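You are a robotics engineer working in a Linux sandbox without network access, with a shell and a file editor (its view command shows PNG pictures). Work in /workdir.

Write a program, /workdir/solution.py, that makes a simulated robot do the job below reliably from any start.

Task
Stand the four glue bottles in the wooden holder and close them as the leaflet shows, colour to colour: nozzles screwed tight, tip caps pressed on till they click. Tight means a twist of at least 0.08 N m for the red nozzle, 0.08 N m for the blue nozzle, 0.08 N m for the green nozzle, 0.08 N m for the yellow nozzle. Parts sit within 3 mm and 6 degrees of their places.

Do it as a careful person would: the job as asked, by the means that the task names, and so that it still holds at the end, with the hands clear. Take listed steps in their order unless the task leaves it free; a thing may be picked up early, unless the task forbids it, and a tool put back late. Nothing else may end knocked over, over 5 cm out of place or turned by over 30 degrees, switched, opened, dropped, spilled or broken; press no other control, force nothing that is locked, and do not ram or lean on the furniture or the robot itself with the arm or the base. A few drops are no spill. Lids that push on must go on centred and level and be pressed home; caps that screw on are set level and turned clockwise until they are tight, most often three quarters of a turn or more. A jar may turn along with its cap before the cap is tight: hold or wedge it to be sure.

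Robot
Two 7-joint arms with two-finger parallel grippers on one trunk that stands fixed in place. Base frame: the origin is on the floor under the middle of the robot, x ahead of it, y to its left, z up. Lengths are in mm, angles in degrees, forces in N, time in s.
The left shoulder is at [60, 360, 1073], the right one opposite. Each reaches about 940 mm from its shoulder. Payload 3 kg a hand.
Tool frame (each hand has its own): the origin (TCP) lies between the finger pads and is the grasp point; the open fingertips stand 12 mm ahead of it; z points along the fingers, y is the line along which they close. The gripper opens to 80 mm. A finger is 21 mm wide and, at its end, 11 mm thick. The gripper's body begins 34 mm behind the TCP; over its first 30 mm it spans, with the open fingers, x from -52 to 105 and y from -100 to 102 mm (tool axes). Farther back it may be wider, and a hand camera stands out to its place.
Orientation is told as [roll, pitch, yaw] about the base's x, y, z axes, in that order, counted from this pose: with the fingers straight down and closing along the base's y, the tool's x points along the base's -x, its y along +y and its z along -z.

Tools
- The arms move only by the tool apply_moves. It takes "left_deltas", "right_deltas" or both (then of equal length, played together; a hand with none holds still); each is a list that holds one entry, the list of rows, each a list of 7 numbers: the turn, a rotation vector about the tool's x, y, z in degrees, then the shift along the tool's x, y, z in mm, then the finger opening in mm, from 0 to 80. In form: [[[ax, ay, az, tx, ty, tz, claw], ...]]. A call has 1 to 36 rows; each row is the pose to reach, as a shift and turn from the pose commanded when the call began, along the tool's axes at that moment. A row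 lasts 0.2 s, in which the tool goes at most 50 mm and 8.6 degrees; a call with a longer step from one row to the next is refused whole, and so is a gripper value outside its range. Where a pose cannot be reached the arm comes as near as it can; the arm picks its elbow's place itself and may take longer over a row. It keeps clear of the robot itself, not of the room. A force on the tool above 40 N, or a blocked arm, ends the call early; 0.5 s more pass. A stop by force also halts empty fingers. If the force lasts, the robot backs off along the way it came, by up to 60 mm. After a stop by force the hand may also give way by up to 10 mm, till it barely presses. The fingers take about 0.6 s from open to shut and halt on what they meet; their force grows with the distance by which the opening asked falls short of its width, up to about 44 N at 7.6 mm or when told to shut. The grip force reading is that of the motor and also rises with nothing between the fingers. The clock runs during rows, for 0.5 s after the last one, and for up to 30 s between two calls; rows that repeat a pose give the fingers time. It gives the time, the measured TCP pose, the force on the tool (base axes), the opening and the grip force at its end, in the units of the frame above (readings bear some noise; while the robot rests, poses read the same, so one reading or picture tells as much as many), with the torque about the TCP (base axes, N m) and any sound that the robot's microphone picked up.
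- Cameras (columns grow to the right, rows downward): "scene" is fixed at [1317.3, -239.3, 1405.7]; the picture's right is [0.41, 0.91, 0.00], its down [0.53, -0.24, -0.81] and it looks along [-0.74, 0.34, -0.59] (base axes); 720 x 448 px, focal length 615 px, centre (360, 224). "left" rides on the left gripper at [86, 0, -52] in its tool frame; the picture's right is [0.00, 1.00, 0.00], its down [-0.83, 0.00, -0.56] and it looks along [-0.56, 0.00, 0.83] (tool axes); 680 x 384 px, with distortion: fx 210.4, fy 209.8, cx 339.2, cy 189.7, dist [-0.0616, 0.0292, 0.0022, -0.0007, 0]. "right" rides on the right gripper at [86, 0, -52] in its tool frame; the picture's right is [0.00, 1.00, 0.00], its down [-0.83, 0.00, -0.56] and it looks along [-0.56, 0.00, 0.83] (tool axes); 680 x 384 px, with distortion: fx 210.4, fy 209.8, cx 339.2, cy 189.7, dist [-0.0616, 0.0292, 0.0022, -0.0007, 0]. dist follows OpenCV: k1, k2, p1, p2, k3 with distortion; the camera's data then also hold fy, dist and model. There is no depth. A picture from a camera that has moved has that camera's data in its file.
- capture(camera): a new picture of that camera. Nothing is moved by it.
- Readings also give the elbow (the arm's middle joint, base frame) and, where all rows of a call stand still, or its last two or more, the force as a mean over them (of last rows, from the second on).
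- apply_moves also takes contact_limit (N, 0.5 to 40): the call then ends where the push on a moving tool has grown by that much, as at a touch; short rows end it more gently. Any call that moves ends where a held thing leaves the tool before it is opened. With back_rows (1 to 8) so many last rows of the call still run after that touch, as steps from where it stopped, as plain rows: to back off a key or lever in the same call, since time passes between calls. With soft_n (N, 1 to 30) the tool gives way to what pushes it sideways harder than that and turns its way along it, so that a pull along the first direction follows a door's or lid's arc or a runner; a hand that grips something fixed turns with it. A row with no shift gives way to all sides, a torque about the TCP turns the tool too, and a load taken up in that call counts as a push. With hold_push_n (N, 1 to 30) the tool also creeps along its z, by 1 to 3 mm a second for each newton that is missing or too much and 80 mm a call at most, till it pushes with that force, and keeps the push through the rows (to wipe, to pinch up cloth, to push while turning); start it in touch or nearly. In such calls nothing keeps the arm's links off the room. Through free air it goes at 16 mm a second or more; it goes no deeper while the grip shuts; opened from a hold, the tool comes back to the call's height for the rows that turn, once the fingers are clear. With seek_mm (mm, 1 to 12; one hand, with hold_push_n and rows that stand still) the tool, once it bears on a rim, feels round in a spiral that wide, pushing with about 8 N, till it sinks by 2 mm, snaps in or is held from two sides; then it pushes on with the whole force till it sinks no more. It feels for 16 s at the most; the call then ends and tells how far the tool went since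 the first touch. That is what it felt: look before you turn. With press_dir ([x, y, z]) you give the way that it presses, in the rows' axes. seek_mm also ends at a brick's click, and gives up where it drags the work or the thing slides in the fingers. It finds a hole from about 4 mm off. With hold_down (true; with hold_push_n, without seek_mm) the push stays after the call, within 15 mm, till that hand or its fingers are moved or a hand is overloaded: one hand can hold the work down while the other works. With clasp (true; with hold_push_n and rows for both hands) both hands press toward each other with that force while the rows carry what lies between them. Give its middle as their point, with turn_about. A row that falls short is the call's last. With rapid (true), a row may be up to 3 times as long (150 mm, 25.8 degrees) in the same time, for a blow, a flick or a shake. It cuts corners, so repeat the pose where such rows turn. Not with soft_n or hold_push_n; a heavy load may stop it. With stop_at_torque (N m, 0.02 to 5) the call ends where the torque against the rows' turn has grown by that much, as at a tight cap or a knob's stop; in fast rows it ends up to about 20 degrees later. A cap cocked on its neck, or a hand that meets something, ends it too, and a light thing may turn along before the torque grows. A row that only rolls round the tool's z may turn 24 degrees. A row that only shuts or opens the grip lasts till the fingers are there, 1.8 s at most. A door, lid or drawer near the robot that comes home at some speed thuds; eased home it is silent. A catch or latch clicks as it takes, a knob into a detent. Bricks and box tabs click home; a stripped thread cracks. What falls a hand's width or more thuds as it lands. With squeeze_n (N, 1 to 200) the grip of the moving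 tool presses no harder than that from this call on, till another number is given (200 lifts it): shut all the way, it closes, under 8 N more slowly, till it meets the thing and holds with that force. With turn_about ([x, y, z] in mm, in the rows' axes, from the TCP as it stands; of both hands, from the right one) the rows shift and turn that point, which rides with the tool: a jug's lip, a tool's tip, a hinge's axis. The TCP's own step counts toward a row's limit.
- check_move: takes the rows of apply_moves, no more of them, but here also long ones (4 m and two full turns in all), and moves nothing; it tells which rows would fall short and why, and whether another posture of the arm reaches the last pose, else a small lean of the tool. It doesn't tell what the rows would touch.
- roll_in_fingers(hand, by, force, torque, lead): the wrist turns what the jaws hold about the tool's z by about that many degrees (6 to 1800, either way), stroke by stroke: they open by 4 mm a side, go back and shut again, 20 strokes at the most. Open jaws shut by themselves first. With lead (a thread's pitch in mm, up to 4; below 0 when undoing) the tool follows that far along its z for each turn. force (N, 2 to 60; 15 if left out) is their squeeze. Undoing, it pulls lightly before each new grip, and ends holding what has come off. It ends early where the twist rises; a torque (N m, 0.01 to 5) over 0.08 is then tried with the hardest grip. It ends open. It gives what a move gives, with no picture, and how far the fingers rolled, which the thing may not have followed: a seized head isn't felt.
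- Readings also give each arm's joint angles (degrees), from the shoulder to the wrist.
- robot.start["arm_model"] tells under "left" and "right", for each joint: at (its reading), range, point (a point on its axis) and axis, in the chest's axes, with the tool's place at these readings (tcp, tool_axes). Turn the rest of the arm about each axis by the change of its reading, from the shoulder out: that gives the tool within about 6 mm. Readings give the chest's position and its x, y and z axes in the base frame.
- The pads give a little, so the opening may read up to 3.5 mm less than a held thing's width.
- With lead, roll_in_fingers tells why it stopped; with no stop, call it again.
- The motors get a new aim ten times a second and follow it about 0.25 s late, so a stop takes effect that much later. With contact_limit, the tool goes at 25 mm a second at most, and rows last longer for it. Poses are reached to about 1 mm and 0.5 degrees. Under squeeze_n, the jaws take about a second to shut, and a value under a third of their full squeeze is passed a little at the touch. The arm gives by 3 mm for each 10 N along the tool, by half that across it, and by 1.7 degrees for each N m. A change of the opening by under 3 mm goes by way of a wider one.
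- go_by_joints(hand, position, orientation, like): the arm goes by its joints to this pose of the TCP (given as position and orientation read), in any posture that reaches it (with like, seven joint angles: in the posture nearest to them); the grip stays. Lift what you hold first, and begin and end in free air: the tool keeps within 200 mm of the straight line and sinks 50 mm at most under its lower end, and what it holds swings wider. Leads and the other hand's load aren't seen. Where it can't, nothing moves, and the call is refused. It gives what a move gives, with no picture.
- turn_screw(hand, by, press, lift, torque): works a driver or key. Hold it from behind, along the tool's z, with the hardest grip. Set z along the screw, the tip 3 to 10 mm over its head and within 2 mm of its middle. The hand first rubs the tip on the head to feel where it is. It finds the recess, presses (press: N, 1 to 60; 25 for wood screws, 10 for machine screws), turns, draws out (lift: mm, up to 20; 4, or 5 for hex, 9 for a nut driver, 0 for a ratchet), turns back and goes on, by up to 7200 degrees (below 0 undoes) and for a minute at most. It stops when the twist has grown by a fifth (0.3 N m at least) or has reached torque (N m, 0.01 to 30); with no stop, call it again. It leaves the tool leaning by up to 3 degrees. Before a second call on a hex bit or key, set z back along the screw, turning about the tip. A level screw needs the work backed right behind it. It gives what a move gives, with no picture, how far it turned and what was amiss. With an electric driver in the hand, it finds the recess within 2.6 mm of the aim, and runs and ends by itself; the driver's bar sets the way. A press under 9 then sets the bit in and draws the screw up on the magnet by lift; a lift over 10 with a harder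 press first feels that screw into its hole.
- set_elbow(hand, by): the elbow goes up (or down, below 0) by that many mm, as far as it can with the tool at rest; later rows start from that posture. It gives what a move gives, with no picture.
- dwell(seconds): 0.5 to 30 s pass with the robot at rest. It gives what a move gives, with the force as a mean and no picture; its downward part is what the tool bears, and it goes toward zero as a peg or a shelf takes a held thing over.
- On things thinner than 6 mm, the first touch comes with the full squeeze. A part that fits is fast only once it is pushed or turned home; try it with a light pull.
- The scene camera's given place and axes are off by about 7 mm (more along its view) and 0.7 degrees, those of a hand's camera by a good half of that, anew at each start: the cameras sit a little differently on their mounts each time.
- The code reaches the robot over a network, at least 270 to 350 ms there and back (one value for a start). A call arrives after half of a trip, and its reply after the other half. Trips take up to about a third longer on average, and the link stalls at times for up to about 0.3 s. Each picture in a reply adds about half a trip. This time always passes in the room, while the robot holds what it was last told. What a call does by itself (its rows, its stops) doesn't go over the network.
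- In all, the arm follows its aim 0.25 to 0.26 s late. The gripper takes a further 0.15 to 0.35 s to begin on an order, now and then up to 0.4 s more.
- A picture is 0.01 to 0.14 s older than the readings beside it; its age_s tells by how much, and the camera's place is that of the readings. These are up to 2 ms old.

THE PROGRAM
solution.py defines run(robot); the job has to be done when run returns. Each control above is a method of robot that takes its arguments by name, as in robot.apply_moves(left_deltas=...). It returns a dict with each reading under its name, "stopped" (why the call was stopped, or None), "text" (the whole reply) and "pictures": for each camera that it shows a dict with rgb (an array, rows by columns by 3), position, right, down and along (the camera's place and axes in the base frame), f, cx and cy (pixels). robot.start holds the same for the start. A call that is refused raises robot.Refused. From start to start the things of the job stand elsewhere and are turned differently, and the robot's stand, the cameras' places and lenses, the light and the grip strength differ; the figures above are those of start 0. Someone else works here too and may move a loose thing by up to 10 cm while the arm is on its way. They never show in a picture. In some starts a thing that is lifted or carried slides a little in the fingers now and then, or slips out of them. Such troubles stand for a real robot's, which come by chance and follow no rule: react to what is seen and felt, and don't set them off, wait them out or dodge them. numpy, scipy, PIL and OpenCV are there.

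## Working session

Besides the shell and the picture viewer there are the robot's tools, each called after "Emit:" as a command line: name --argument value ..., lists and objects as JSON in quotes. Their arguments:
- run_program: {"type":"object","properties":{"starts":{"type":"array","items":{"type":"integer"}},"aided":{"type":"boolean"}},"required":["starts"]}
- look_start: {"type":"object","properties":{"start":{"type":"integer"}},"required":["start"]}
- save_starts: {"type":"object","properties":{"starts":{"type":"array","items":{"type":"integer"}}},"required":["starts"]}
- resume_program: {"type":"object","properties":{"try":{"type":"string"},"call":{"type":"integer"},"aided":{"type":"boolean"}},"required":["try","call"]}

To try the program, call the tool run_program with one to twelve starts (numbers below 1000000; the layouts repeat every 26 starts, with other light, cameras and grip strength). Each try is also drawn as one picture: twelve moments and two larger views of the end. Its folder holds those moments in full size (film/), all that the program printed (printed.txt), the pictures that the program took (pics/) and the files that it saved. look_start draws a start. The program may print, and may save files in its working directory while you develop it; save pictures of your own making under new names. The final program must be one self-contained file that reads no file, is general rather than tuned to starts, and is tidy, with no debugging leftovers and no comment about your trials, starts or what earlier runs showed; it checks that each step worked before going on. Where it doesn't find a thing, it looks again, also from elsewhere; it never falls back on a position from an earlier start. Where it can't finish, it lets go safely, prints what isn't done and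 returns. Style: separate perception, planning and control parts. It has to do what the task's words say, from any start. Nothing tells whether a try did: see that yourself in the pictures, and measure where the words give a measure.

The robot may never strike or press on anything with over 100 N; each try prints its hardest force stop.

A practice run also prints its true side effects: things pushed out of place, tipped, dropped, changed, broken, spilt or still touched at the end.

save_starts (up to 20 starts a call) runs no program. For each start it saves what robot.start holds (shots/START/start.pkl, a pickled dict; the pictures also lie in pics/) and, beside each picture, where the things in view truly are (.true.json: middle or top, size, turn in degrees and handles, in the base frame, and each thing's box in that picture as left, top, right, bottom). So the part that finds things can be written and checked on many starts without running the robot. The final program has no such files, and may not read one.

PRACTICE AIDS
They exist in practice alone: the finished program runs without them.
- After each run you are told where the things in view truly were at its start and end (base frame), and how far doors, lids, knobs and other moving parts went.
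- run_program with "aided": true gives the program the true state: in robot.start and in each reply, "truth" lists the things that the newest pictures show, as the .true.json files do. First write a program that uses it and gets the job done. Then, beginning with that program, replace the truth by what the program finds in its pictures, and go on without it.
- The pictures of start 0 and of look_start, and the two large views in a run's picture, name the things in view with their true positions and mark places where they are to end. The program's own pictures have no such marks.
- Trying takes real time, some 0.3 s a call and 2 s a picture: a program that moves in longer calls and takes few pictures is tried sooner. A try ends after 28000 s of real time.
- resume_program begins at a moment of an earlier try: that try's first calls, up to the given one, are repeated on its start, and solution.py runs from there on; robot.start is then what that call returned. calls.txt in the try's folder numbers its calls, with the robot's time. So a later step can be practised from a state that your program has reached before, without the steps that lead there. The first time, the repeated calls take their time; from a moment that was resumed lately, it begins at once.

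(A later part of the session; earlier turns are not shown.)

```bash
cd /workdir; cat src/i_plan.py src/j_agenda.py
```

```text
# ======================================================================================================================
# Planning: room for the hand, grasps and routes
# ======================================================================================================================

GRIP_HEIGHT = {BOTTLE: 86.0, NOZZLE: 16.5, CAP: 16.0}
GRIP_GAP = 15.0
LEAST_GAP = 1.5
AWKWARD = 4.0
HEADROOM = 45.0
# The hand's body in the tool's frame. Boxes: the palm, the block behind it, the camera's bracket and the camera.
HAND_BOXES = (((-33, -101, -140), (33, 102, -34)), ((-54, -17, -98), (-33, 17, -44)),
              ((33, -15, -100), (80, 15, -55)), ((80, -15, -100), (105, 15, -47)))
HAND_BALLS = (((0.0, -53.8, -72.7), 50.5), ((0.0, 52.8, -79.7), 50.5))
# How far a finger's knuckle, just behind the pad, stands out from the pad's face.
KNUCKLE = np.array([19.0, 24.0])


@lru_cache(maxsize=None)
def hand_points(opening):
    """Points all over the hand's surface, in the tool's frame."""
    points = [circle(48.0, 30) + z * UP for z in range(-280, -90, 12)]
    for low, high in HAND_BOXES:
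        axes = [np.linspace(a, b, (b - a) // 9 + 2) for a, b in zip(low, high)]
        grid = np.stack(np.meshgrid(*axes), -1).reshape(-1, 3)
        points.append(grid[((grid == low) | (grid == high)).any(1)])
    for (middle, radius), angle in itertools.product(HAND_BALLS, np.radians(np.arange(-40, 91, 10))):
        points.append(circle(radius * np.cos(angle), int(36 * np.cos(angle)) + 1) + radius * np.sin(angle) * UP + middle)
    points += [np.linspace((-10, y, -4), (10, y, -4), 5) for y in np.outer((-1, 1), opening / 2 + KNUCKLE).ravel()]
    for solid in finger_solids(opening):
        points += [np.linspace(a, b, 5) for a, b in itertools.combinations(solid.corners, 2)]
    return np.unique(np.vstack(points).round(), axis=0)


class Room:
    """What the hand has to stay clear of. Each solid reaches down to the table, so the way up is always free."""

    def __init__(self, solids, table):
        self.solids = [solid.down_to(table) for solid in solids]
        self.bounds = np.reshape([(solid.corners.min(0), solid.corners.max(0)) for solid in self.solids], (-1, 2, 3))

    def clearance(self, points, radius=0.0):
        """The gap, up to 20 mm, between the nearest solid and balls round the points."""
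        gap, points = 20.0 + radius, np.asfortranarray(points)
        apart = np.maximum(self.bounds[:, 0] - points.max(0), points.min(0) - self.bounds[:, 1]).max(1)
        for k in np.argsort(apart):
            if gap <= max(apart[k], 0.0):
                break
            near = ((points > self.bounds[k, 0] - gap) & (points < self.bounds[k, 1] + gap)).all(1)
            gap = self.solids[k].distance(points[near]).min(initial=gap)
        return float(gap - radius)


@dataclass
class Grasp:
    """A hand pose round a part, the part's width between the fingers, and how much less sure the hold is."""
    pose: HandPose
    width: float
    cost: float

    @property
    def opening(self):
        return float(min(round(self.width + GRIP_GAP), 80))


@dataclass
class Move:
    """A way to carry a part: the arm, the grasp, and the seats that the part can then be put on."""
    part: Part
    arm: object
    grasp: Grasp
    seats: list
    cost: float


@dataclass
class Drag:
    """A way to drag a part over the table: the arm, its pose on top of the part, and the shift."""
    arm: object
    pose: HandPose
    shift: np.ndarray


def grip_lines(part, step):
    """Level lines through the part's axis: their heights on the axis, headings, the widths there, and costs."""
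    axes, size = part.frame.R, part.shape.size
    across = heading(axes[:, 2]) + 90
    if part.shape is not BOTTLE and abs(axes[2, 2]) > 0.97:
        height = GRIP_HEIGHT[part.shape] if axes[2, 2] > 0 else 6.0
        return [(height, line, size[0], 0.0) for line in np.arange(0.0, 180.0, 2 * step)]
    if part.shape is not BOTTLE:
        lengthwise = [(size[2] / 2, across - 90, size[2], 3.0)] if abs(axes[2, 2]) < 0.2 else []
        return [(9.0, across, size[0], 0.0), (18.0, across, size[0], 0.5), *lengthwise]
    if not part.fallen:
        return [(GRIP_HEIGHT[BOTTLE], heading(axes[:, 1]), size[1], 0.0), (78.0, heading(axes[:, 0]), size[0], 3.0)]
    sides = [k for k in (0, 1) if abs(axes[2, k]) < 0.3]
    return [(103.5, across, NECK_WIDTH, 4.0)] + [(height, heading(axes[:, k]), size[k], cost) for k in sides
                                                 for height, cost in ((74.0, 0.0), (52.0, 0.5), (24.0, 1.5))]


def grasps(part, table, step):
    """The ways, step degrees apart, to take the part from above. Those like one that has failed cost more."""
    tilts = np.arange(-30.0, 53.0, step)
    for (height, line, width, cost), side, tilt in itertools.product(grip_lines(part, step), (-90, 90), tilts):
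        lowest = table + 2.5 + FINGERTIP * np.cos(np.radians(tilt)) + 9 * abs(np.sin(np.radians(tilt)))
        point = part.frame((0.0, 0.0, height))
        pose = HandPose(point, line + side, tilt).at_height(max(point[2], lowest))
        unlike = [np.linalg.norm([*(pose.p - failed.p), wrap(pose.yaw - failed.yaw), 2 * (tilt - failed.tilt)])
                  for failed in part.failed_grasps]
        yield Grasp(pose, width, cost + 0.04 * abs(tilt) + 5 * ramp(np.array(unlike), 50.0, 0.0).sum())


def standing_tilt(held):
    """The hand's tilt at which the held part (its frame in the tool's) is upright."""
    return float(np.degrees(np.arctan2(held.R[0, 2], -held.R[2, 2])))


def holding(held, seat, yaw):
    """The hand's pose at this yaw that stands the held part upright on the seat."""
    pose = HandPose(np.zeros(3), yaw, standing_tilt(held))
    return pose.shifted(seat.p - pose.frame(held.p))


def placings(shape, held, seat):
    """The hand's poses that put the held part on the seat. A seat with a level z is a place to lay it on the table."""
    lengthwise = abs(held.R[1, 2]) > 0.7
    if seat.lean > 45:
        poses = []
        for tilt in (0.0, -25.0, 25.0) if lengthwise else wrap(standing_tilt(held) + np.array([-90.0, 90.0])):
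            axis = HandPose(np.zeros(3), 0.0, tilt).frame.R @ held.R[:, 2]
            pose = HandPose(np.zeros(3), heading(seat.R[:, 2]) - heading(axis), tilt)
            lying = resting(shape, pose.frame.R @ held.R, seat.p[2])
            poses.append(pose.shifted(seat.p * (1, 1, 0) + lying.p - pose.frame(held.p)))
        return poses
    if lengthwise:
        return []
    if shape is BOTTLE:
        yaws = seat.yaw - (holding(held, seat, 0.0).frame @ held).yaw + np.array([0.0, 180.0])
    else:
        yaws = seat.yaw + np.arange(0.0, 360.0, 30.0)
    return [holding(held, seat, yaw) for yaw in yaws]


class Planner:
    """Chooses how one part is taken and set down."""

    def __init__(self, scene, part, solids=None):
        self.scene, self.part = scene, part
        base = scene.base(part) if part.shape is CAP and solids is None else None
        self.solids = solids or scene.solids(part, base)
        self.room = Room(self.solids + scene.boards, scene.table)
        self.heaps = Room(scene.heaps, scene.table)
        self.base = Room(base.solids if base else [], scene.table)

    def supposing(self, frame):
        """The planner for the part if it were at this frame."""
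        return Planner(self.scene, Part(self.part.shape, self.part.colour, frame), self.solids)

    def pose_cost(self, chain, pose, opening, held=None):
        """How tight and how strained the pose is; infinite if the hand does not fit or the arm does not reach."""
        hand, table = hand_points(opening), self.scene.table
        if pose.p[2] + (hand @ pose.frame.R[2]).min() - table < LEAST_GAP or not chain.may_reach(pose):
            return np.inf
        points = pose.frame(hand)
        gap = self.room.clearance(points)
        if gap < LEAST_GAP or self.base.clearance(points) < LEAST_GAP:
            return np.inf
        if held and any(solid.distance(held.inverse(hand[hand[:, 2] > -70])).min() < LEAST_GAP
                        for solid in self.part.shape.solids):
            return np.inf
        joints = chain.solve(pose)
        if chain.spare(joints) < 0:
            return np.inf
        for points_of_arm, radius in zip(chain.wrist(joints), (WRIST_RADIUS, 0.0)):
            gap = min(gap, self.room.clearance(points_of_arm, radius), points_of_arm[:, 2].min() - radius - table)
        if gap < LEAST_GAP:
            return np.inf
        return (3 * ramp(gap, 15.0, 0.0) ** 2 + 3 * ramp(chain.spare(joints), 30.0, 0.0) ** 2
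                + 2 * ramp(self.heaps.clearance(points), 8.0, -8.0))

    def placing(self, chain, held, opening, seats, yaw):
        """The cheapest way (cost, seat, pose) to put the held part on one of the seats, coming from this yaw."""
        best = (np.inf, None, None)
        for number, seat in enumerate(seats):
            steepest = 92.0 if self.scene.on_table(seat) else 55.0
            options = [chain.wound(pose) for pose in placings(self.part.shape, held, seat) if abs(pose.tilt) < steepest]
            for pose in sorted(options, key=lambda pose: abs(pose.yaw - yaw)):
                cost = 0.1 * number + 0.002 * abs(pose.yaw - yaw) + 0.02 * abs(pose.tilt)
                if cost < best[0]:
                    cost += self.pose_cost(chain, pose, opening, held)
                    best = min(best, (cost, seat, pose), key=FIRST)
        return best

    def carrying(self, arms, seats=None, steps=(7.5, 2.5)):
        """The cheapest move onto one of the seats, or without seats the cheapest grasp. The first arm is preferred."""
        best, onward = Move(self.part, None, None, seats, np.inf), {}
        for step in steps:
            for grasp in sorted(grasps(self.part, self.scene.table, step), key=lambda grasp: grasp.cost):
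                held = grasp.pose.frame.inverse @ self.part.frame
                hold = (*(held.p / 4).round(), *(30 * held.R[:, 2]).round(),
                        *(held.R[1] * (self.part.shape is BOTTLE)).round())
                for number, arm in enumerate(arms):
                    pose = arm.chain.wound(grasp.pose)
                    cost = grasp.cost + 0.4 * number + 0.001 * abs(pose.yaw - arm.pose.yaw)
                    if cost + onward.get((arm, hold), 0.0) < best.cost:
                        cost += self.pose_cost(arm.chain, pose, grasp.opening, held)
                        if seats is not None and cost < best.cost and (arm, hold) not in onward:
                            onward[arm, hold] = self.placing(arm.chain, held, grasp.opening, seats, pose.yaw)[0]
                        cost += onward.get((arm, hold), 0.0)
                        if cost < best.cost:
                            best = Move(self.part, arm, grasp, seats, cost)
            if best.cost < AWKWARD + 2 * (seats is not None):
                break
        return best

    def next_move(self, arms, aside):
        """The move that gets the part farthest: onto its seat, else upright onto the table, else to lie better."""
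        def choices():
            if not aside:
                yield [self.scene.seat(self.part, SET)]
            if self.carrying(arms).arm:
                yield self.free_seats()
                if self.part.fallen:
                    yield from self.lying_seats(arms)

        moves = (self.carrying(arms, seats) for seats in choices() if seats)
        return next((move for move in moves if move.arm), None)

    def adjusted(self, move, before):
        """The move's grasp, now that the part is seen a little off its frame before; None if that no longer fits."""
        now, pose, chain = self.part.frame, move.grasp.pose, move.arm.chain
        spin = heading((now.R @ before.R.T)[:, 0])
        grasp = Grasp(HandPose(now(before.inverse(pose.p)), pose.yaw + spin, pose.tilt), move.grasp.width, 0.0)
        held = grasp.pose.frame.inverse @ now
        return grasp if self.pose_cost(chain, chain.wound(grasp.pose), grasp.opening, held) < np.inf else None

    def from_above(self, arms, point, opening, shift=0.0, tilts=(0.0,)):
        """The best arm and pose for work with the TCP at this point, also all along a shift from it; or None.

        A tilt turns the hand about its fingertips.
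        """
        best = (np.inf, None)
        for tilt, (number, arm), wrist in itertools.product(tilts, enumerate(arms), range(-150, 61, 15)):
            pose = HandPose(point, arm.chain.azimuth(point) + arm.chain.sense * wrist, tilt)
            pose = pose.shifted(-FINGERTIP * (UP + pose.frame.R[:, 2]))
            cost = 0.4 * number + 0.004 * abs(wrist + 45) + 0.1 * abs(tilt)
            shares = np.linspace(0, 1, int(np.ceil(np.linalg.norm(shift) / 30)) + 1)
            for share in shares:
                if cost < best[0]:
                    cost += self.pose_cost(arm.chain, pose.shifted(share * shift), opening) / len(shares)
            best = min(best, (cost, (arm, pose)), key=FIRST)
        return best[1]

    def slides(self):
        """The shifts by which the part can slide over the table without meeting anything."""
        scene, frame, table = self.scene, self.part.frame, self.scene.known_table
        surface, middle = frame(self.part.shape.seams[::5]), frame(self.part.shape.middle)
        rooms = [Room([solid], scene.table) for solid in self.solids + scene.boards + scene.heaps]
        gaps = [min(room.clearance(surface), 5.0) - 1.0 for room in rooms]

        def free(shift):
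            return (table.distance(middle + shift) <= max(table.distance(middle), 0.0)
                    and all(room.clearance(surface + shift) > gap for room, gap in zip(rooms, gaps)))

        for way in circle(1.0, 16) @ turn("z", heading(frame.R[:, 2])).T:
            yield from itertools.takewhile(free, np.outer(np.arange(15.0, 151.0, 15.0), way))

    def dragging(self, arms):
        """A way to drag the part, with the shut fingertips on top of it, to where it can be taken; or None."""
        frame, shape, drags = self.part.frame, self.part.shape, []
        touch = frame(shape.middle) * (1, 1, 0) + (frame(shape.seams)[:, 2].max() + FINGERTIP) * UP

        def cost(shift):
            toppling = 6 * self.part.on_edge * abs(unit(shift) @ frame.R[:, 1])
            grasping = self.supposing(frame.shifted(shift)).carrying(arms, None, (15.0,)).cost
            return grasping + toppling + 0.02 * np.linalg.norm(shift)

        for total, shift in sorted(((cost(shift), shift) for shift in self.slides()), key=FIRST):
            if total < np.inf and len(drags) < 4 and all(np.linalg.norm(shift - drag.shift) > 25 for drag in drags):
                choice = self.from_above(arms, touch, 0.0, shift, (0.0, -20.0, 20.0, -35.0, 35.0, 48.0))
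                drags += [Drag(*choice, shift)] if choice else []
        useful = (drag for drag in drags if self.supposing(frame.shifted(drag.shift)).next_move(arms, False))
        return next(itertools.chain(useful, drags), None)

    def free_spots(self):
        """Places on the bare table: roomy ones near the robot first, away from any other part that has fallen."""
        scene, table, chosen = self.scene, self.scene.known_table, []
        xs, ys, _ = (np.arange(low, high, 15.0) for low, high in zip(table.corners.min(0), table.corners.max(0)))
        spots = np.array([(x, y, scene.table) for x in xs for y in ys])
        fixed, anything = (np.min([solid.distance(spots + 3 * UP) for solid in solids], axis=0) for solids in
                           (scene.holder.solids + scene.boards, self.room.solids + self.heaps.solids))
        hardship = (np.linalg.norm(spots[:, :2] - (450.0, 0.0), axis=1) - 4 * np.minimum(fixed, 80.0)
                    - 6 * np.minimum(anything, 55.0) + 4 * np.maximum(table.distance(spots), -25.0))
        for other in scene.parts.values():
            if other.fallen and other is not self.part:
                hardship += 8 * np.maximum(200.0 - np.linalg.norm(spots - other.frame(other.shape.middle), axis=1), 0.0)
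        free = (table.distance(spots) < 0) & (anything > self.part.shape.size[0] / 2 + 13)
        for spot in spots[free][np.argsort(hardship[free])]:
            if len(chosen) < 10 and all(np.linalg.norm(other - spot) > 50 for other in chosen):
                chosen.append(spot)
        return chosen

    def free_seats(self):
        """Frames in which the part could stand on the bare table."""
        yaws = self.scene.holder.frame.yaw + np.array([90.0, 0.0] if self.part.shape is BOTTLE else [0.0])
        return [Frame.upright(*spot[:2], self.scene.table, yaw) for spot in self.free_spots() for yaw in yaws]

    def lying_seats(self, arms):
        """Lists of ways to lay a fallen part from which it could be stood up: easily, spot by spot, then at all."""
        shape, awkward = self.part.shape, []
        standing = self.free_seats() if shape is BOTTLE else [self.scene.home(self.part).shifted(6.0 * UP)]
        roll = turn("z", 90 * self.part.on_edge)
        for spot in self.free_spots():
            easy = []
            for yaw in np.arange(0.0, 360.0, 45.0):
                lying = resting(shape, turn("z", yaw) @ turn("x", 90) @ roll, self.scene.table)
                frame = lying.shifted((spot - lying(shape.middle)) * (1, 1, 0))
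                if min(room.clearance(frame(shape.seams[::7])) for room in (self.room, self.heaps)) > 8:
                    cost = self.supposing(frame).carrying(arms, standing, (7.5,)).cost
                    if cost < np.inf:
                        seat = Frame(frame.p * (1, 1, 0) + self.scene.table * UP, frame.R)
                        (easy if cost < AWKWARD + 3 else awkward).append(seat)
            yield easy
        yield awkward


def route(scene, chain, start, goal, load=()):
    """Poses high over all that stands on the table, from above the start to above the goal.

    The arm can go by its joints from each to the next. load holds the corners of what the hand carries.
    """
    points = np.vstack([hand_points(80.0)[::5], (0.0, 0.0, 15.0), *load])
    goal, boards = chain.wound(goal), Room(scene.boards, scene.table)
    poses = [start.towards(goal, share) for share in np.linspace(0, 1, 7)]
    unseen = scene.table + BOTTLE.size[2] + (0.0 if load else HOLDER_SIZE[2])
    top = max(unseen, *(solid.corners[:, 2].max() for solid in scene.solids()))
    height = top + HEADROOM + max(-(points @ pose.frame.R.T)[:, 2].min() for pose in poses)
    poses = [pose.at_height(max(pose.p[2], height)) for pose in poses]
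    anchor = chain.shoulder + 450.0 * unit((scene.holder.frame.p - chain.shoulder) * (1, 1, 0))

    def clear(frame):
        return frame(points)[:, 2].min() > top + HEADROOM / 2 and boards.clearance(frame(points)) > 12

    def drawn_in(pose):
        options = (pose.shifted(share * (anchor - pose.p) * (1, 1, 0)) for share in np.linspace(0, 1, 8))
        return next((option for option in options if chain.ease(option) > 3 and clear(option.frame)), pose)

    def legs(first, last):
        ends = chain.solve(poses[first]), chain.solve(poses[last])
        if last - first == 1 or all(end is not None for end in ends) and all(
                clear(chain.forward(joints)[0]) for joints in np.linspace(*ends, 9)[1:-1]):
            return [poses[last]]
        middle = (first + last) // 2
        poses[middle] = drawn_in(poses[middle])
        return legs(first, middle) + legs(middle, last)

    return [poses[0], *legs(0, len(poses) - 1)]


def viewing_poses(scene, chain, point):
    """Hand poses, clear of everything, from which a place on the table is seen from different sides."""
    boards = Room(scene.boards, scene.table)
    for wrist, height in ((0, 200), (-170, 190), (-85, 210), (80, 190), (-40, 280), (-130, 280)):
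        yaw = chain.azimuth(point) + chain.sense * wrist
        above = HandPose(point * (1, 1, 0) + turn("z", yaw) @ (-75.0, 0.0, scene.table + height), yaw, 5.0)
        inward = unit((scene.holder.frame.p - point) * (1, 1, 0))
        options = (chain.nearest_easy(above.shifted(distance * inward)) for distance in (0, 50, 100))
        yield from itertools.islice(
            (pose for pose in options if pose and boards.clearance(pose.frame(hand_points(80.0))) > 15), 1)


# ======================================================================================================================
# Planning: the order of the work
# ======================================================================================================================

MOST_SETBACKS = 8
MOST_SEARCHES = 3
MOST_DETOURS = 3


class Agenda:
    """Keeps to the leaflet's order: all bottles, then all nozzles, then all tip caps.

    In between it has lost parts looked for, and parts moved aside that the full holder would wall in.
    """

    def __init__(self, scene, arms):
        self.scene, self.arms = scene, arms
        self.later_costs, self.detours = {}, []

    def later_cost(self, part):
        """How hard it will be to grasp a loose part when its turn comes and the holder is full."""
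        if (part, part.frame) not in self.later_costs:
            solids = self.scene.holder.solids
            for other in self.scene.parts.values():
                if other.stage > part.stage:
                    solids += other.solids
                elif other is not part:
                    solids += [solid.at(self.scene.home(other)) for solid in other.shape.solids]
            self.later_costs[part, part.frame] = Planner(self.scene, part, solids).carrying(self.arms).cost
        return self.later_costs[part, part.frame]

    def easier_now(self, part):
        return Planner(self.scene, part).carrying(self.arms).cost < self.later_cost(part) - 1.0

    def can_move(self, part, *without):
        return Planner(self.scene, part, self.scene.solids(part, *without)).next_move(self.arms, False) is not None

    def can_drag(self, part, *without):
        return ((part.fallen or part.shape is not BOTTLE) and self.detours.count(part) < MOST_DETOURS
                and Planner(self.scene, part, self.scene.solids(part, *without)).dragging(self.arms) is not None)

    def make_room(self, part):
        """For a part that cannot be moved as it lies: to drag it clear, or to move aside what hems it in; or None."""
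        if self.can_drag(part):
            return "drag", part
        others = [other for other in self.scene.parts.values()
                  if other is not part and other.frame and self.detours.count(other) < MOST_DETOURS
                  and not (other.placed and (other.shape is not BOTTLE or self.scene.parts[NOZZLE, other.colour].placed))
                  and np.linalg.norm(other.frame.p - part.frame.p) < 300
                  and Planner(self.scene, other).next_move(self.arms, True)]
        others.sort(key=lambda other: np.linalg.norm(other.frame.p - part.frame(part.shape.middle)))
        for possible in (self.can_move, self.can_drag):
            if others and possible(part, *others):
                return next(("move_aside", other) for count, other in enumerate(others, 1)
                            if possible(part, *others[:count]))
        return None

    def next_step(self):
        """What to do next and with which part; None if there is nothing more to try."""
        scene = self.scene
        undone = [part for part in scene.parts.values()
                  if not part.done and part.setbacks < MOST_SETBACKS and part.vain_searches < MOST_SEARCHES]
        due = [part for part in undone if scene.base(part) is None or scene.base(part).done]
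        if not due:
            return None
        for part in undone:
            if part.frame is None and part.vain_searches < MOST_SEARCHES - 1:
                return "seek", part
        stage = min(part.stage for part in due)
        walled_in = [part for part in undone if part.shape is not BOTTLE and part.frame and not part.placed
                     and self.later_cost(part) > AWKWARD]

        def urgency(part):
            distances = [np.linalg.norm(part.frame.p - other.frame.p) for other in walled_in if part.frame]
            return part.setbacks - 3 * (part.fallen or part.placed), min(distances, default=0.0)

        queue = sorted((part for part in due if part.stage == stage), key=urgency)
        for part in queue:
            if part.frame and not part.placed and not self.can_move(part):
                detour = self.make_room(part)
                if detour is None:
                    continue
            else:
                detour = next((("move_aside", other) for other in walled_in if other.stage > stage and not part.fallen
                               and self.detours.count(other) < 2 and self.easier_now(other)), None)
            if detour:
                self.detours.append(detour[1])
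            return detour or ("assemble", part)
        return "assemble", queue[0]
```

```bash
cd /workdir; cat src/k_arm.py; cat src/z_job.py
```

```text
# ======================================================================================================================
# Control: moving one arm
# ======================================================================================================================

MOST_ROWS = 36


class Trouble(Exception):
    """A step did not work."""


class Refusal(Trouble):
    """The robot would not begin a move."""


class Arm:
    """One arm. It keeps track of the commanded pose, from which the robot counts each call's rows."""

    def __init__(self, robot, hand):
        self.robot, self.hand, self.reply = robot, hand, robot.start
        chest = Frame(np.array(robot.start["chest position"], float), np.array(robot.start["chest axes"], float).T)
        self.chain = Chain(robot.start["arm_model"][hand], chest)
        self.mount = Mount(robot.start["pictures"][hand], self.tool)
        self.first_view = View(robot.start["pictures"][hand], self.mount, self.tool, self.opening)
        self.commanded = self.tool
        self.claw = float(np.clip(round(self.opening), 0, 80))
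        self.sounds = ""

    def read(self, name):
        return np.array(self.reply[f"{self.hand}_{name}"], float)

    @property
    def tool(self):
        return Frame(self.read("position"), turn("xyz", self.read("orientation")) @ TOOL_DOWN)

    @property
    def opening(self):
        return float(self.read("opening"))

    @property
    def pose(self):
        return self.chain.wound(HandPose.nearest(self.commanded), self.read("joint angles")[6])

    def call(self, tool, **arguments):
        """Calls one of the robot's tools that move, and keeps its readings and what was heard."""
        try:
            self.reply = tool(**arguments)
        except self.robot.Refused as refusal:
            raise Refusal(f"the robot refused a move of the {self.hand} hand ({refusal})") from refusal
        self.sounds += f"{self.reply.get('heard') or ''} "

    def play(self, frames, **options):
        """Runs through these tool frames, one a row. Gives the reason if the robot stopped early."""
        for first in range(0, len(frames), MOST_ROWS):
            batch = frames[first:first + MOST_ROWS]
            changes = [(self.commanded.inverse @ frame).change for frame in batch]
            rows = [[*map(float, change[3:]), *map(float, change[:3]), float(self.claw)] for change in changes]
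            self.call(self.robot.apply_moves, **{f"{self.hand}_deltas": [rows]}, **options)
            if self.reply["stopped"]:
                self.commanded = self.tool
                return self.reply["stopped"]
            self.commanded = batch[-1]
        return None

    def glide(self, *goals, step=40.0, **options):
        """Moves along straight legs through the poses, slowing down at the end of the last."""
        frames, here = [], self.pose
        for number, goal in enumerate(goals, 1):
            goal = self.chain.wound(goal)
            rows = max(np.linalg.norm(goal.p - here.p) / step,
                       np.hypot(goal.yaw - here.yaw, goal.tilt - here.tilt) / 8.0, 1e-3)
            shares = np.arange(1, np.ceil(rows) + 1) / np.ceil(rows)
            if number == len(goals) and step > 10 and rows > 0.2:
                shares = np.r_[shares[:-1], 1 - np.array([0.4, 0.1, 0.0]) / np.ceil(rows)]
            frames += [here.towards(goal, share).frame for share in shares]
            here = goal
        return self.play(frames, **options)

    def go(self, *goals, **options):
        """A move through free air, which has to arrive."""
        self.glide(*goals, **options)
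        self.check_arrival(goals[-1].frame)

    def check_arrival(self, frame):
        miss = (self.tool.inverse @ frame).change
        if self.reply["stopped"] or np.linalg.norm(miss[:3]) > 8 or np.linalg.norm(miss[3:]) > 3:
            self.commanded = self.tool
            raise Trouble(f"the {self.hand} hand did not arrive ({self.reply['stopped'] or 'out of reach'})")

    def swing(self, goal):
        """A long move by the joints, which ends with the elbow up."""
        joints = self.chain.solve(goal)
        if joints is None:
            self.go(goal)
        else:
            self.go_by_joints(goal.frame, joints, 2)

    def go_by_joints(self, frame, joints, halvings):
        """Where the robot refuses the move, it is made in halves, and in the end in a straight leg."""
        orientation = Rotation.from_matrix(frame.R @ TOOL_DOWN).as_euler("xyz", degrees=True)
        try:
            self.call(self.robot.go_by_joints, hand=self.hand, position=frame.p.tolist(),
                      orientation=orientation.tolist(), like=joints.tolist())
            self.commanded = frame
            self.check_arrival(frame)
        except Refusal:
            if not halvings:
                self.go(HandPose.nearest(frame))
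                return
            middle = (self.read("joint angles") + joints) / 2
            self.go_by_joints(self.chain.forward(middle)[0], middle, halvings - 1)
            self.go_by_joints(frame, joints, halvings - 1)

    def settle(self, pose, tolerance):
        """Goes to the pose, and comes down to it afresh while the hand reads too far to one side."""
        self.go(pose, step=8.0)
        for _ in range(4):
            if np.linalg.norm((self.tool.p - pose.p)[:2]) < tolerance:
                break
            self.go(pose.shifted(2.5 * UP), pose, step=1.3)

    def lower(self, z, step, force):
        """Goes straight down to this height or to a touch. Tells whether it was stopped."""
        return bool(self.glide(self.pose.at_height(z), step=step, contact_limit=force))

    def rise(self, by, step=15.0):
        self.go(self.pose.shifted(by * UP), step=step)

    def jaws(self, opening, **options):
        """Opens or shuts the fingers and waits until they are still."""
        self.claw = opening
        self.play([self.commanded], **options)
        if opening and abs(self.opening - opening) > 3:
            self.wait()

    def wait(self):
        self.play([self.commanded] * 3)

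    def roll(self, degrees, **options):
        """Turns what is between the fingers, stroke by stroke. Gives the reason why it stopped."""
        self.call(self.robot.roll_in_fingers, hand=self.hand, by=degrees, **options)
        self.commanded, self.claw = self.tool, float(np.clip(round(self.opening), 0, 80))
        return self.reply["stopped"] or ""

    def look(self):
        picture = self.robot.capture(camera=self.hand)["pictures"][self.hand]
        return View(picture, self.mount, self.tool, self.opening)


# ======================================================================================================================
# The job
# ======================================================================================================================

MOST_STEPS = 120
# A step may also fail in its sums, as with a picture that shows next to nothing.
FAILURES = (Trouble, ValueError, RuntimeError, cv2.error)


def work_through(worker, agenda):
    for skill, part in itertools.islice(iter(agenda.next_step, None), MOST_STEPS):
        try:
            getattr(worker, skill)(part)
        except FAILURES as trouble:
            print(f"Setback: {trouble}.")
            part.setbacks += 1
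            worker.recover()


def run(robot):
    worker = Worker(robot)
    try:
        worker.survey()
        agenda = Agenda(worker.scene, worker.arms)
        work_through(worker, agenda)
        worker.inspect()
        work_through(worker, agenda)
    except FAILURES as trouble:
        print(f"Stopped: {trouble}.")
    finally:
        worker.draw_back()
    left = [str(part) for part in worker.scene.parts.values() if not part.done] if worker.scene else ["everything"]
    print(f"Not done: {', '.join(left)}." if left else "All four bottles stand closed in the holder.")
```

```bash
cd /workdir; cat src/m_skills.py
```

```text
# ======================================================================================================================
# Control: the skills
# ======================================================================================================================

SQUEEZE = {BOTTLE: 30.0, NOZZLE: 30.0, CAP: 200.0}
SEATED = {BOTTLE: 9.0, NOZZLE: 2.5, CAP: 6.0}
TOUCH = 5.0
TIGHT_TWIST = 0.15
LOOK_HEIGHT = 45.0
# How far the hand is sent past the touch for dragging; the arm gives, and presses with about 8 N.
DRAG_PRESS = 7.0
# Offsets from a seat that are tried in turn, across the closing line of the fingers and along it.
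NUDGES = ((0, 0), (1.2, 0), (-1.2, 0), (0, 1.2), (0, -1.2), (2.5, 0), (-2.5, 0))
# Places in the holder's frame round which a lost part is looked for.
SEARCH_PLACES = ((0, 0), (-130, -110), (130, -110), (130, 130), (-130, 130), (330, -80), (330, 120))


@dataclass
class Load:
    """A part between the fingers: its frame in the tool's, and the grasp that took it."""
    arm: Arm
    part: Part
    held: Frame
    grasp: Grasp

    @property
    def gripped(self):
        """Whether the fingers stand as wide as the grasp has them."""
        return self.grasp.width - 5.0 < self.arm.opening < self.grasp.width + 4.0

    @property
    def present(self):
        """Whether the fingers carry it at all. A bottle that has slid may still hang by its neck."""
        return self.gripped or self.part.shape is BOTTLE and self.arm.opening > 2.5

    @property
    def frame(self):
        return self.arm.tool @ self.held

    def check(self):
        if not self.gripped:
            raise Trouble(f"the {self.part} has slid out of its grasp")


class Worker:
    """Both arms at work in the scene. The first of them works, while the other rests out of its way."""

    def __init__(self, robot):
        self.arms = [Arm(robot, hand) for hand in HANDS]
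        self.scene = self.move = self.load = None

    # ---- getting about

    def take_turn(self, arm):
        if arm is not self.arms[0]:
            self.park(self.arms[0])
            self.arms.reverse()

    def park(self, arm):
        if self.scene:
            self.travel(arm, arm.chain.rest)
        else:
            arm.swing(arm.chain.rest)

    def travel(self, arm, goal):
        load = [self.load.held(solid.corners) for solid in self.load.part.shape.solids] if self.load else []
        above, *others = route(self.scene, arm.chain, arm.pose, goal, load)
        if above.p[2] > arm.pose.p[2] + 1:
            arm.go(above)
        for pose in others:
            arm.swing(pose)
        if self.load:
            self.load.check()
        if others[-1].p[2] > goal.p[2] or abs(arm.opening - arm.claw) > 3 and not self.load:
            arm.go(goal)

    # ---- looking

    def survey(self):
        """Finds the holder, the cameras' mounts and everything on the table."""
        views = [arm.first_view for arm in self.arms]
        holder = self.first_sight(views)
        self.park(self.arms[1])
        for arm in list(self.arms):
            self.take_turn(arm)
            for pose in survey_poses(arm.chain, holder):
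                with suppress(Trouble):
                    arm.swing(pose)
                    views.append(arm.look())
        holder = calibrate(views)
        if holder is None:
            raise Trouble("the holder does not show from close by")
        self.scene = Scene(holder, views)

    def first_sight(self, views):
        """A rough pose of the holder, from the pictures at hand or else from new ones high over the table."""
        spotted = list(filter(None, map(spot_holder, views)))
        for arm, ahead, yaw in itertools.product(list(self.arms), (450.0, 620.0), (0.0, -90.0)):
            if spotted:
                break
            self.park(self.arms[1])
            self.take_turn(arm)
            arm.swing(HandPose(arm.chain.shoulder * (1, 0.2, 1) + (ahead, 0.0, 40.0), arm.chain.sense * yaw))
            spotted = list(filter(None, [spot_holder(arm.look())]))
        if not spotted:
            raise Trouble("the holder is nowhere to be seen")
        return max(spotted, key=lambda found: found[1].agreement)[0]

    def look_round(self, point, count):
        """Pictures of a place from several sides."""
        arm = min(self.arms, key=lambda arm: np.linalg.norm(arm.chain.shoulder - point) - 60 * (arm is self.arms[0]))
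        self.take_turn(arm)
        arm.claw, views = 80.0, []
        for pose in itertools.islice(viewing_poses(self.scene, arm.chain, point), count):
            self.travel(arm, pose)
            views.append(arm.look())
        return views

    def seek(self, part):
        """Finds a part whose place is not known: where it was last, then all round the holder."""
        scene, best = self.scene, (0.0, None)
        places = [] if part.last_place is None else [part.last_place]
        for place in places + [scene.holder.frame((x, y, 0.0)) for x, y in SEARCH_PLACES]:
            views = self.look_round(place, 4)
            if not views:
                continue
            scene.check_stacks(views)
            if scene.find_on_seat(part, views):
                return
            best = max(best, scene.best_pose(part, views, place, 280.0, fallen=True), key=FIRST)
            part.frame = best[1] if best[0] > SURELY_SEEN else None
            scene.follow_moved(views, part)
            if part.frame:
                break
        part.frame = best[1]
        if part.frame is None:
            part.vain_searches += 1
            raise Trouble(f"the {part} is nowhere to be seen")
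        scene.map_surroundings()

    def inspect(self):
        """A last look at the closed bottles. A cap that does not show on its nozzle counts as not done."""
        views = self.look_round(self.scene.holder.frame.p, 2)
        for part in self.scene.parts.values():
            if views and part.shape is CAP and part.done and not self.scene.is_seated(part, views):
                part.forget()

    # ---- taking and setting down

    def take(self, part, aside):
        """Picks the part up, after a look from just above it. Gives the seats that the grasp was chosen for."""
        for _ in range(4):
            self.move = move = Planner(self.scene, part).next_move(self.arms, aside)
            if move is None:
                if not aside:
                    part.forget()
                raise Trouble(f"there is no way to grasp the {part}")
            self.take_turn(move.arm)
            move.arm.claw = move.grasp.opening
            self.travel(move.arm, move.grasp.pose.shifted(LOOK_HEIGHT * UP))
            view, before = move.arm.look(), part.frame
            confirmed = self.scene.confirm(part, view)
            if not confirmed and not self.scene.find(part, [view], before.p, 130.0):
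                part.forget()
                raise Trouble(f"the {part} is not where it was seen")
            self.scene.follow_moved([view], part)
            grasp = Planner(self.scene, part).adjusted(move, before) if confirmed else None
            if grasp:
                self.grip(move.arm, part, grasp)
                return move.seats
        raise Trouble(f"the {part} does not stay where it was seen")

    def grip(self, arm, part, grasp):
        """From just above the part: down round it, shut the fingers, and lift."""
        arm.settle(grasp.pose.shifted((LOOK_HEIGHT - 8) * UP), 1.2)
        if arm.lower(grasp.pose.p[2], 3.0, TOUCH) and arm.tool.p[2] > grasp.pose.p[2] + 2.5:
            raise Trouble(f"the hand met something over the {part}")
        held = arm.tool.inverse @ part.frame
        arm.jaws(0.0, squeeze_n=SQUEEZE[part.shape])
        off_centre = held((0.0, 0.0, held.inverse.p[2]))[1]
        self.load = Load(arm, part, held.shifted((0.0, -off_centre, 0.0)), grasp)
        part.forget()
        if not self.load.gripped:
            self.load = None
            arm.jaws(grasp.opening)
            raise Trouble(f"the fingers did not close on the {part}")
        arm.rise(20.0, step=8.0)

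    def offer(self, seats, rim):
        """Carries the load to just over one of the seats, rim mm higher, and measures how it sits in the hand."""
        load, arm = self.load, self.load.arm
        for _ in range(3):
            load.check()
            planner = Planner(self.scene, load.part)
            _, seat, pose = planner.placing(arm.chain, load.held, load.grasp.opening, seats, arm.pose.yaw)
            if seat is None:
                raise Trouble(f"the {load.part} cannot be set down as it is held")
            hover = pose.shifted((rim + 16.0) * UP)
            if np.linalg.norm((arm.commanded.inverse @ hover.frame).change) < 25:
                arm.go(hover, step=8.0)
            else:
                self.travel(arm, hover)
            view = arm.look()
            held = self.scene.in_hand(load.part, load.held, view) if load.gripped else None
            if held is None:
                raise Trouble(f"the {load.part} is not properly between the fingers")
            slid, load.held = (load.held.inverse @ held).change, held
            if np.linalg.norm(slid[3:5]) < 5 and np.linalg.norm(slid[:3]) < 8:
                return view, seat
        raise Trouble(f"the {load.part} keeps moving in the fingers")

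    def pose_for(self, seat):
        """The hand's pose, nearest to its present one, that puts the load on the seat."""
        load, here = self.load, self.load.arm.pose
        return min(placings(load.part.shape, load.held, seat), key=lambda pose: abs(wrap(pose.yaw - here.yaw)))

    def set_on(self):
        """Sets the load on its seat and keeps hold of it."""
        load, arm, part, scene = self.load, self.load.arm, self.load.part, self.scene
        depth, arm.sounds, seat = RIM[part.shape] - SET[part.shape], "", None
        for nudge in NUDGES:
            view, _ = self.offer([scene.seat(part, SET)], depth)
            measured = scene.measure_seat(part, view)
            # A seat that is gone after a try has come up with the part, and has to go back down with it.
            caught, seat = measured is None, measured or seat
            if seat is None:
                raise Trouble(f"the seat of the {part} is not as expected")
            pose = self.pose_for(seat)
            pose = pose.shifted(turn("z", pose.yaw) @ (*nudge, 0.0) * (not caught))
            arm.settle(pose.shifted((depth + 4.0) * UP), 0.5)
            arm.lower(pose.p[2] - 7.0, 1.5, TOUCH)
            load.check()
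            if "snap" in arm.sounds or load.frame.p[2] - seat.p[2] < SEATED[part.shape] + 2.5 * caught:
                part.frame, part.placed = seat, True
                return
            arm.rise(max(pose.p[2] + depth + 16.0 - arm.tool.p[2], 2.0), step=6.0)
        raise Trouble(f"the {part} does not go onto its seat")

    def put_down(self, seats):
        """Puts the load on one of these places on the table."""
        load, arm = self.load, self.load.arm
        _, seat = self.offer(seats, 0.0)
        pose = self.pose_for(seat)
        arm.go(pose.shifted(6.0 * UP), step=8.0)
        if not arm.lower(pose.p[2] - 8.0, 1.5, TOUCH):
            raise Trouble(f"the {load.part} did not meet the table")
        load.part.frame = seat if seat.lean < 45 else pose.frame @ load.held
        self.let_go()

    def let_go(self):
        load, self.load, self.move = self.load, None, None
        load.arm.jaws(load.grasp.opening)
        load.arm.rise(LOOK_HEIGHT, step=10.0)

    # ---- closing

    def come_above(self, part, height, opening):
        """Brings an upright hand over a part on its seat. Gives the arm and its pose at this height of the part."""
        choice = Planner(self.scene, part).from_above(self.arms, part.frame((0.0, 0.0, height)), opening)
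        if not choice:
            raise Trouble(f"no hand reaches the {part} from straight above")
        arm, pose = choice
        self.take_turn(arm)
        arm.claw = max(opening, 40.0)
        self.travel(arm, pose.at_height(part.frame.p[2] + GRIP_HEIGHT[part.shape] + LOOK_HEIGHT))
        self.check_seated(arm, part)
        return arm, HandPose(part.frame((0.0, 0.0, height)), pose.yaw)

    def check_seated(self, arm, part):
        if not self.scene.is_seated(part, [arm.look()]):
            part.forget()
            raise Trouble(f"the {part} does not show on its seat")

    def screw_tight(self, nozzle):
        """Turns a nozzle that sits on its neck until the twist says that it is tight."""
        opening = float(round(NOZZLE.size[0] + GRIP_GAP))
        arm, pose = self.come_above(nozzle, GRIP_HEIGHT[NOZZLE], opening)
        arm.settle(pose.shifted(20.0 * UP), 0.6)
        if arm.lower(pose.p[2], 3.0, TOUCH):
            raise Trouble(f"the fingers met something beside the {nozzle}")
        stop = arm.roll(1100.0, force=20.0, torque=TIGHT_TWIST, lead=THREAD_LEAD)
        arm.jaws(opening)
        arm.rise(LOOK_HEIGHT)
        self.check_seated(arm, nozzle)
        if "torque" not in stop or self.scene.proud(nozzle) > 2.0:
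            raise Trouble(f"the {nozzle} did not come tight")

    def press_held(self):
        """Presses the cap that the fingers hold onto its nozzle. Tells whether it clicked."""
        arm = self.load.arm
        for force in (14.0, 20.0):
            if "snap" not in arm.sounds:
                arm.lower(arm.tool.p[2] - 12.0, 1.0, force)
        return "snap" in arm.sounds

    def press_from_above(self, cap):
        """Presses a cap that sits on its nozzle home with the shut fingertips."""
        arm, pose = self.come_above(cap, CAP.size[2] + FINGERTIP, 0.0)
        arm.jaws(0.0, squeeze_n=15.0)
        arm.settle(pose.shifted(5.0 * UP), 0.8)
        arm.lower(pose.p[2] - 14.0, 1.0, 22.0)
        arm.rise(LOOK_HEIGHT - 15.0)
        arm.jaws(40.0)
        self.check_seated(arm, cap)
        if self.scene.proud(cap) > 2.0:
            raise Trouble(f"the {cap} did not go home")

    # ---- whole steps

    def carry(self, part):
        """Takes the part to its seat or, where no grasp does for that, to a better place on the table."""
        seats = self.take(part, aside=False)
        if self.scene.on_table(seats[0]):
            self.put_down(seats)
            return
        self.set_on()
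        clicked = part.shape is CAP and self.press_held()
        self.let_go()
        if part.shape is not NOZZLE:
            self.check_seated(self.arms[0], part)
        part.done = clicked

    def assemble(self, part):
        """Brings one part from wherever it is to its finished state."""
        if part.frame is None:
            self.seek(part)
        for _ in range(4):
            if not part.placed:
                self.carry(part)
        if not part.placed:
            raise Trouble(f"no grasp on the {part} does for its seat")
        if part.shape is NOZZLE:
            self.screw_tight(part)
        if part.shape is CAP and not part.done:
            self.press_from_above(part)
        part.done = True

    def move_aside(self, part):
        """Takes a part from a place that the full holder would wall in, and puts it where there is room."""
        self.put_down(self.take(part, aside=True))

    def drag(self, part):
        """Drags a part clear, with the shut fingertips pressed on top of it. It is then looked for afresh."""
        drag = Planner(self.scene, part).dragging(self.arms)
        if drag is None:
            raise Trouble(f"there is no way to drag the {part}")
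        arm = drag.arm
        self.take_turn(arm)
        arm.claw = 60.0
        self.travel(arm, drag.pose.shifted(LOOK_HEIGHT * UP))
        confirmed = self.scene.confirm(part, arm.look())
        part.forget(drag.pose.p + drag.shift / 2)
        if not confirmed:
            raise Trouble(f"the {part} is not where it was seen")
        arm.jaws(0.0, squeeze_n=15.0)
        if not arm.lower(drag.pose.p[2] - 20.0, 2.0, TOUCH) or arm.tool.p[2] > drag.pose.p[2] + 10.0:
            raise Trouble(f"the fingertips did not come down on the {part}")
        pressing = arm.pose.shifted(-DRAG_PRESS * UP)
        arm.glide(pressing, step=2.0)
        arm.glide(pressing.shifted(drag.shift), step=3.0, contact_limit=10.0)
        arm.rise(LOOK_HEIGHT, step=8.0)

    # ---- after a trouble

    def recover(self):
        """Frees the hand without dropping what it holds, and lifts it clear.

        A grasp that failed is noted, and its part will be looked at afresh.
        """
        arm, load, move, self.move = self.arms[0], self.load, self.move, None
        arm.wait()
        for rescue in (self.stand_on_table, self.lower_to_table):
            if self.load and load.present and not load.part.placed:
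                with suppress(Trouble):
                    rescue()
        if self.load and not load.part.placed:
            load.part.forget(load.frame(load.part.shape.middle))
        with suppress(Trouble):
            if self.load:
                self.let_go()
            else:
                arm.rise(LOOK_HEIGHT, step=10.0)
        if move:
            move.part.failed_grasps.append(move.grasp.pose)
            if move.part.frame and not move.part.placed:
                move.part.forget()

    def stand_on_table(self):
        self.load.arm.rise(20.0, step=8.0)
        self.put_down(Planner(self.scene, self.load.part).free_seats())

    def lower_to_table(self):
        """Lowers the load, however it is held, until it touches: over a free place if the arm gets there."""
        load, arm = self.load, self.load.arm
        planner, taken = Planner(self.scene, load.part), load.grasp.pose
        for spot, turned in itertools.product(planner.free_spots(), (0, 45, -45, 90, -90)):
            down = HandPose(spot * (1, 1, 0) + taken.p[2] * UP, arm.pose.yaw + turned, taken.tilt)
            if planner.pose_cost(arm.chain, down, load.grasp.opening) < np.inf:
                with suppress(Trouble):
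                    self.travel(arm, down.shifted(60.0 * UP))
                break
        if load.present:
            arm.lower(self.scene.table + FINGERTIP, 2.0, TOUCH)

    def draw_back(self):
        """Lets go of whatever is still held, and takes the working hand away from the table."""
        with suppress(Trouble):
            if self.load:
                self.recover()
            self.park(self.arms[0])
```

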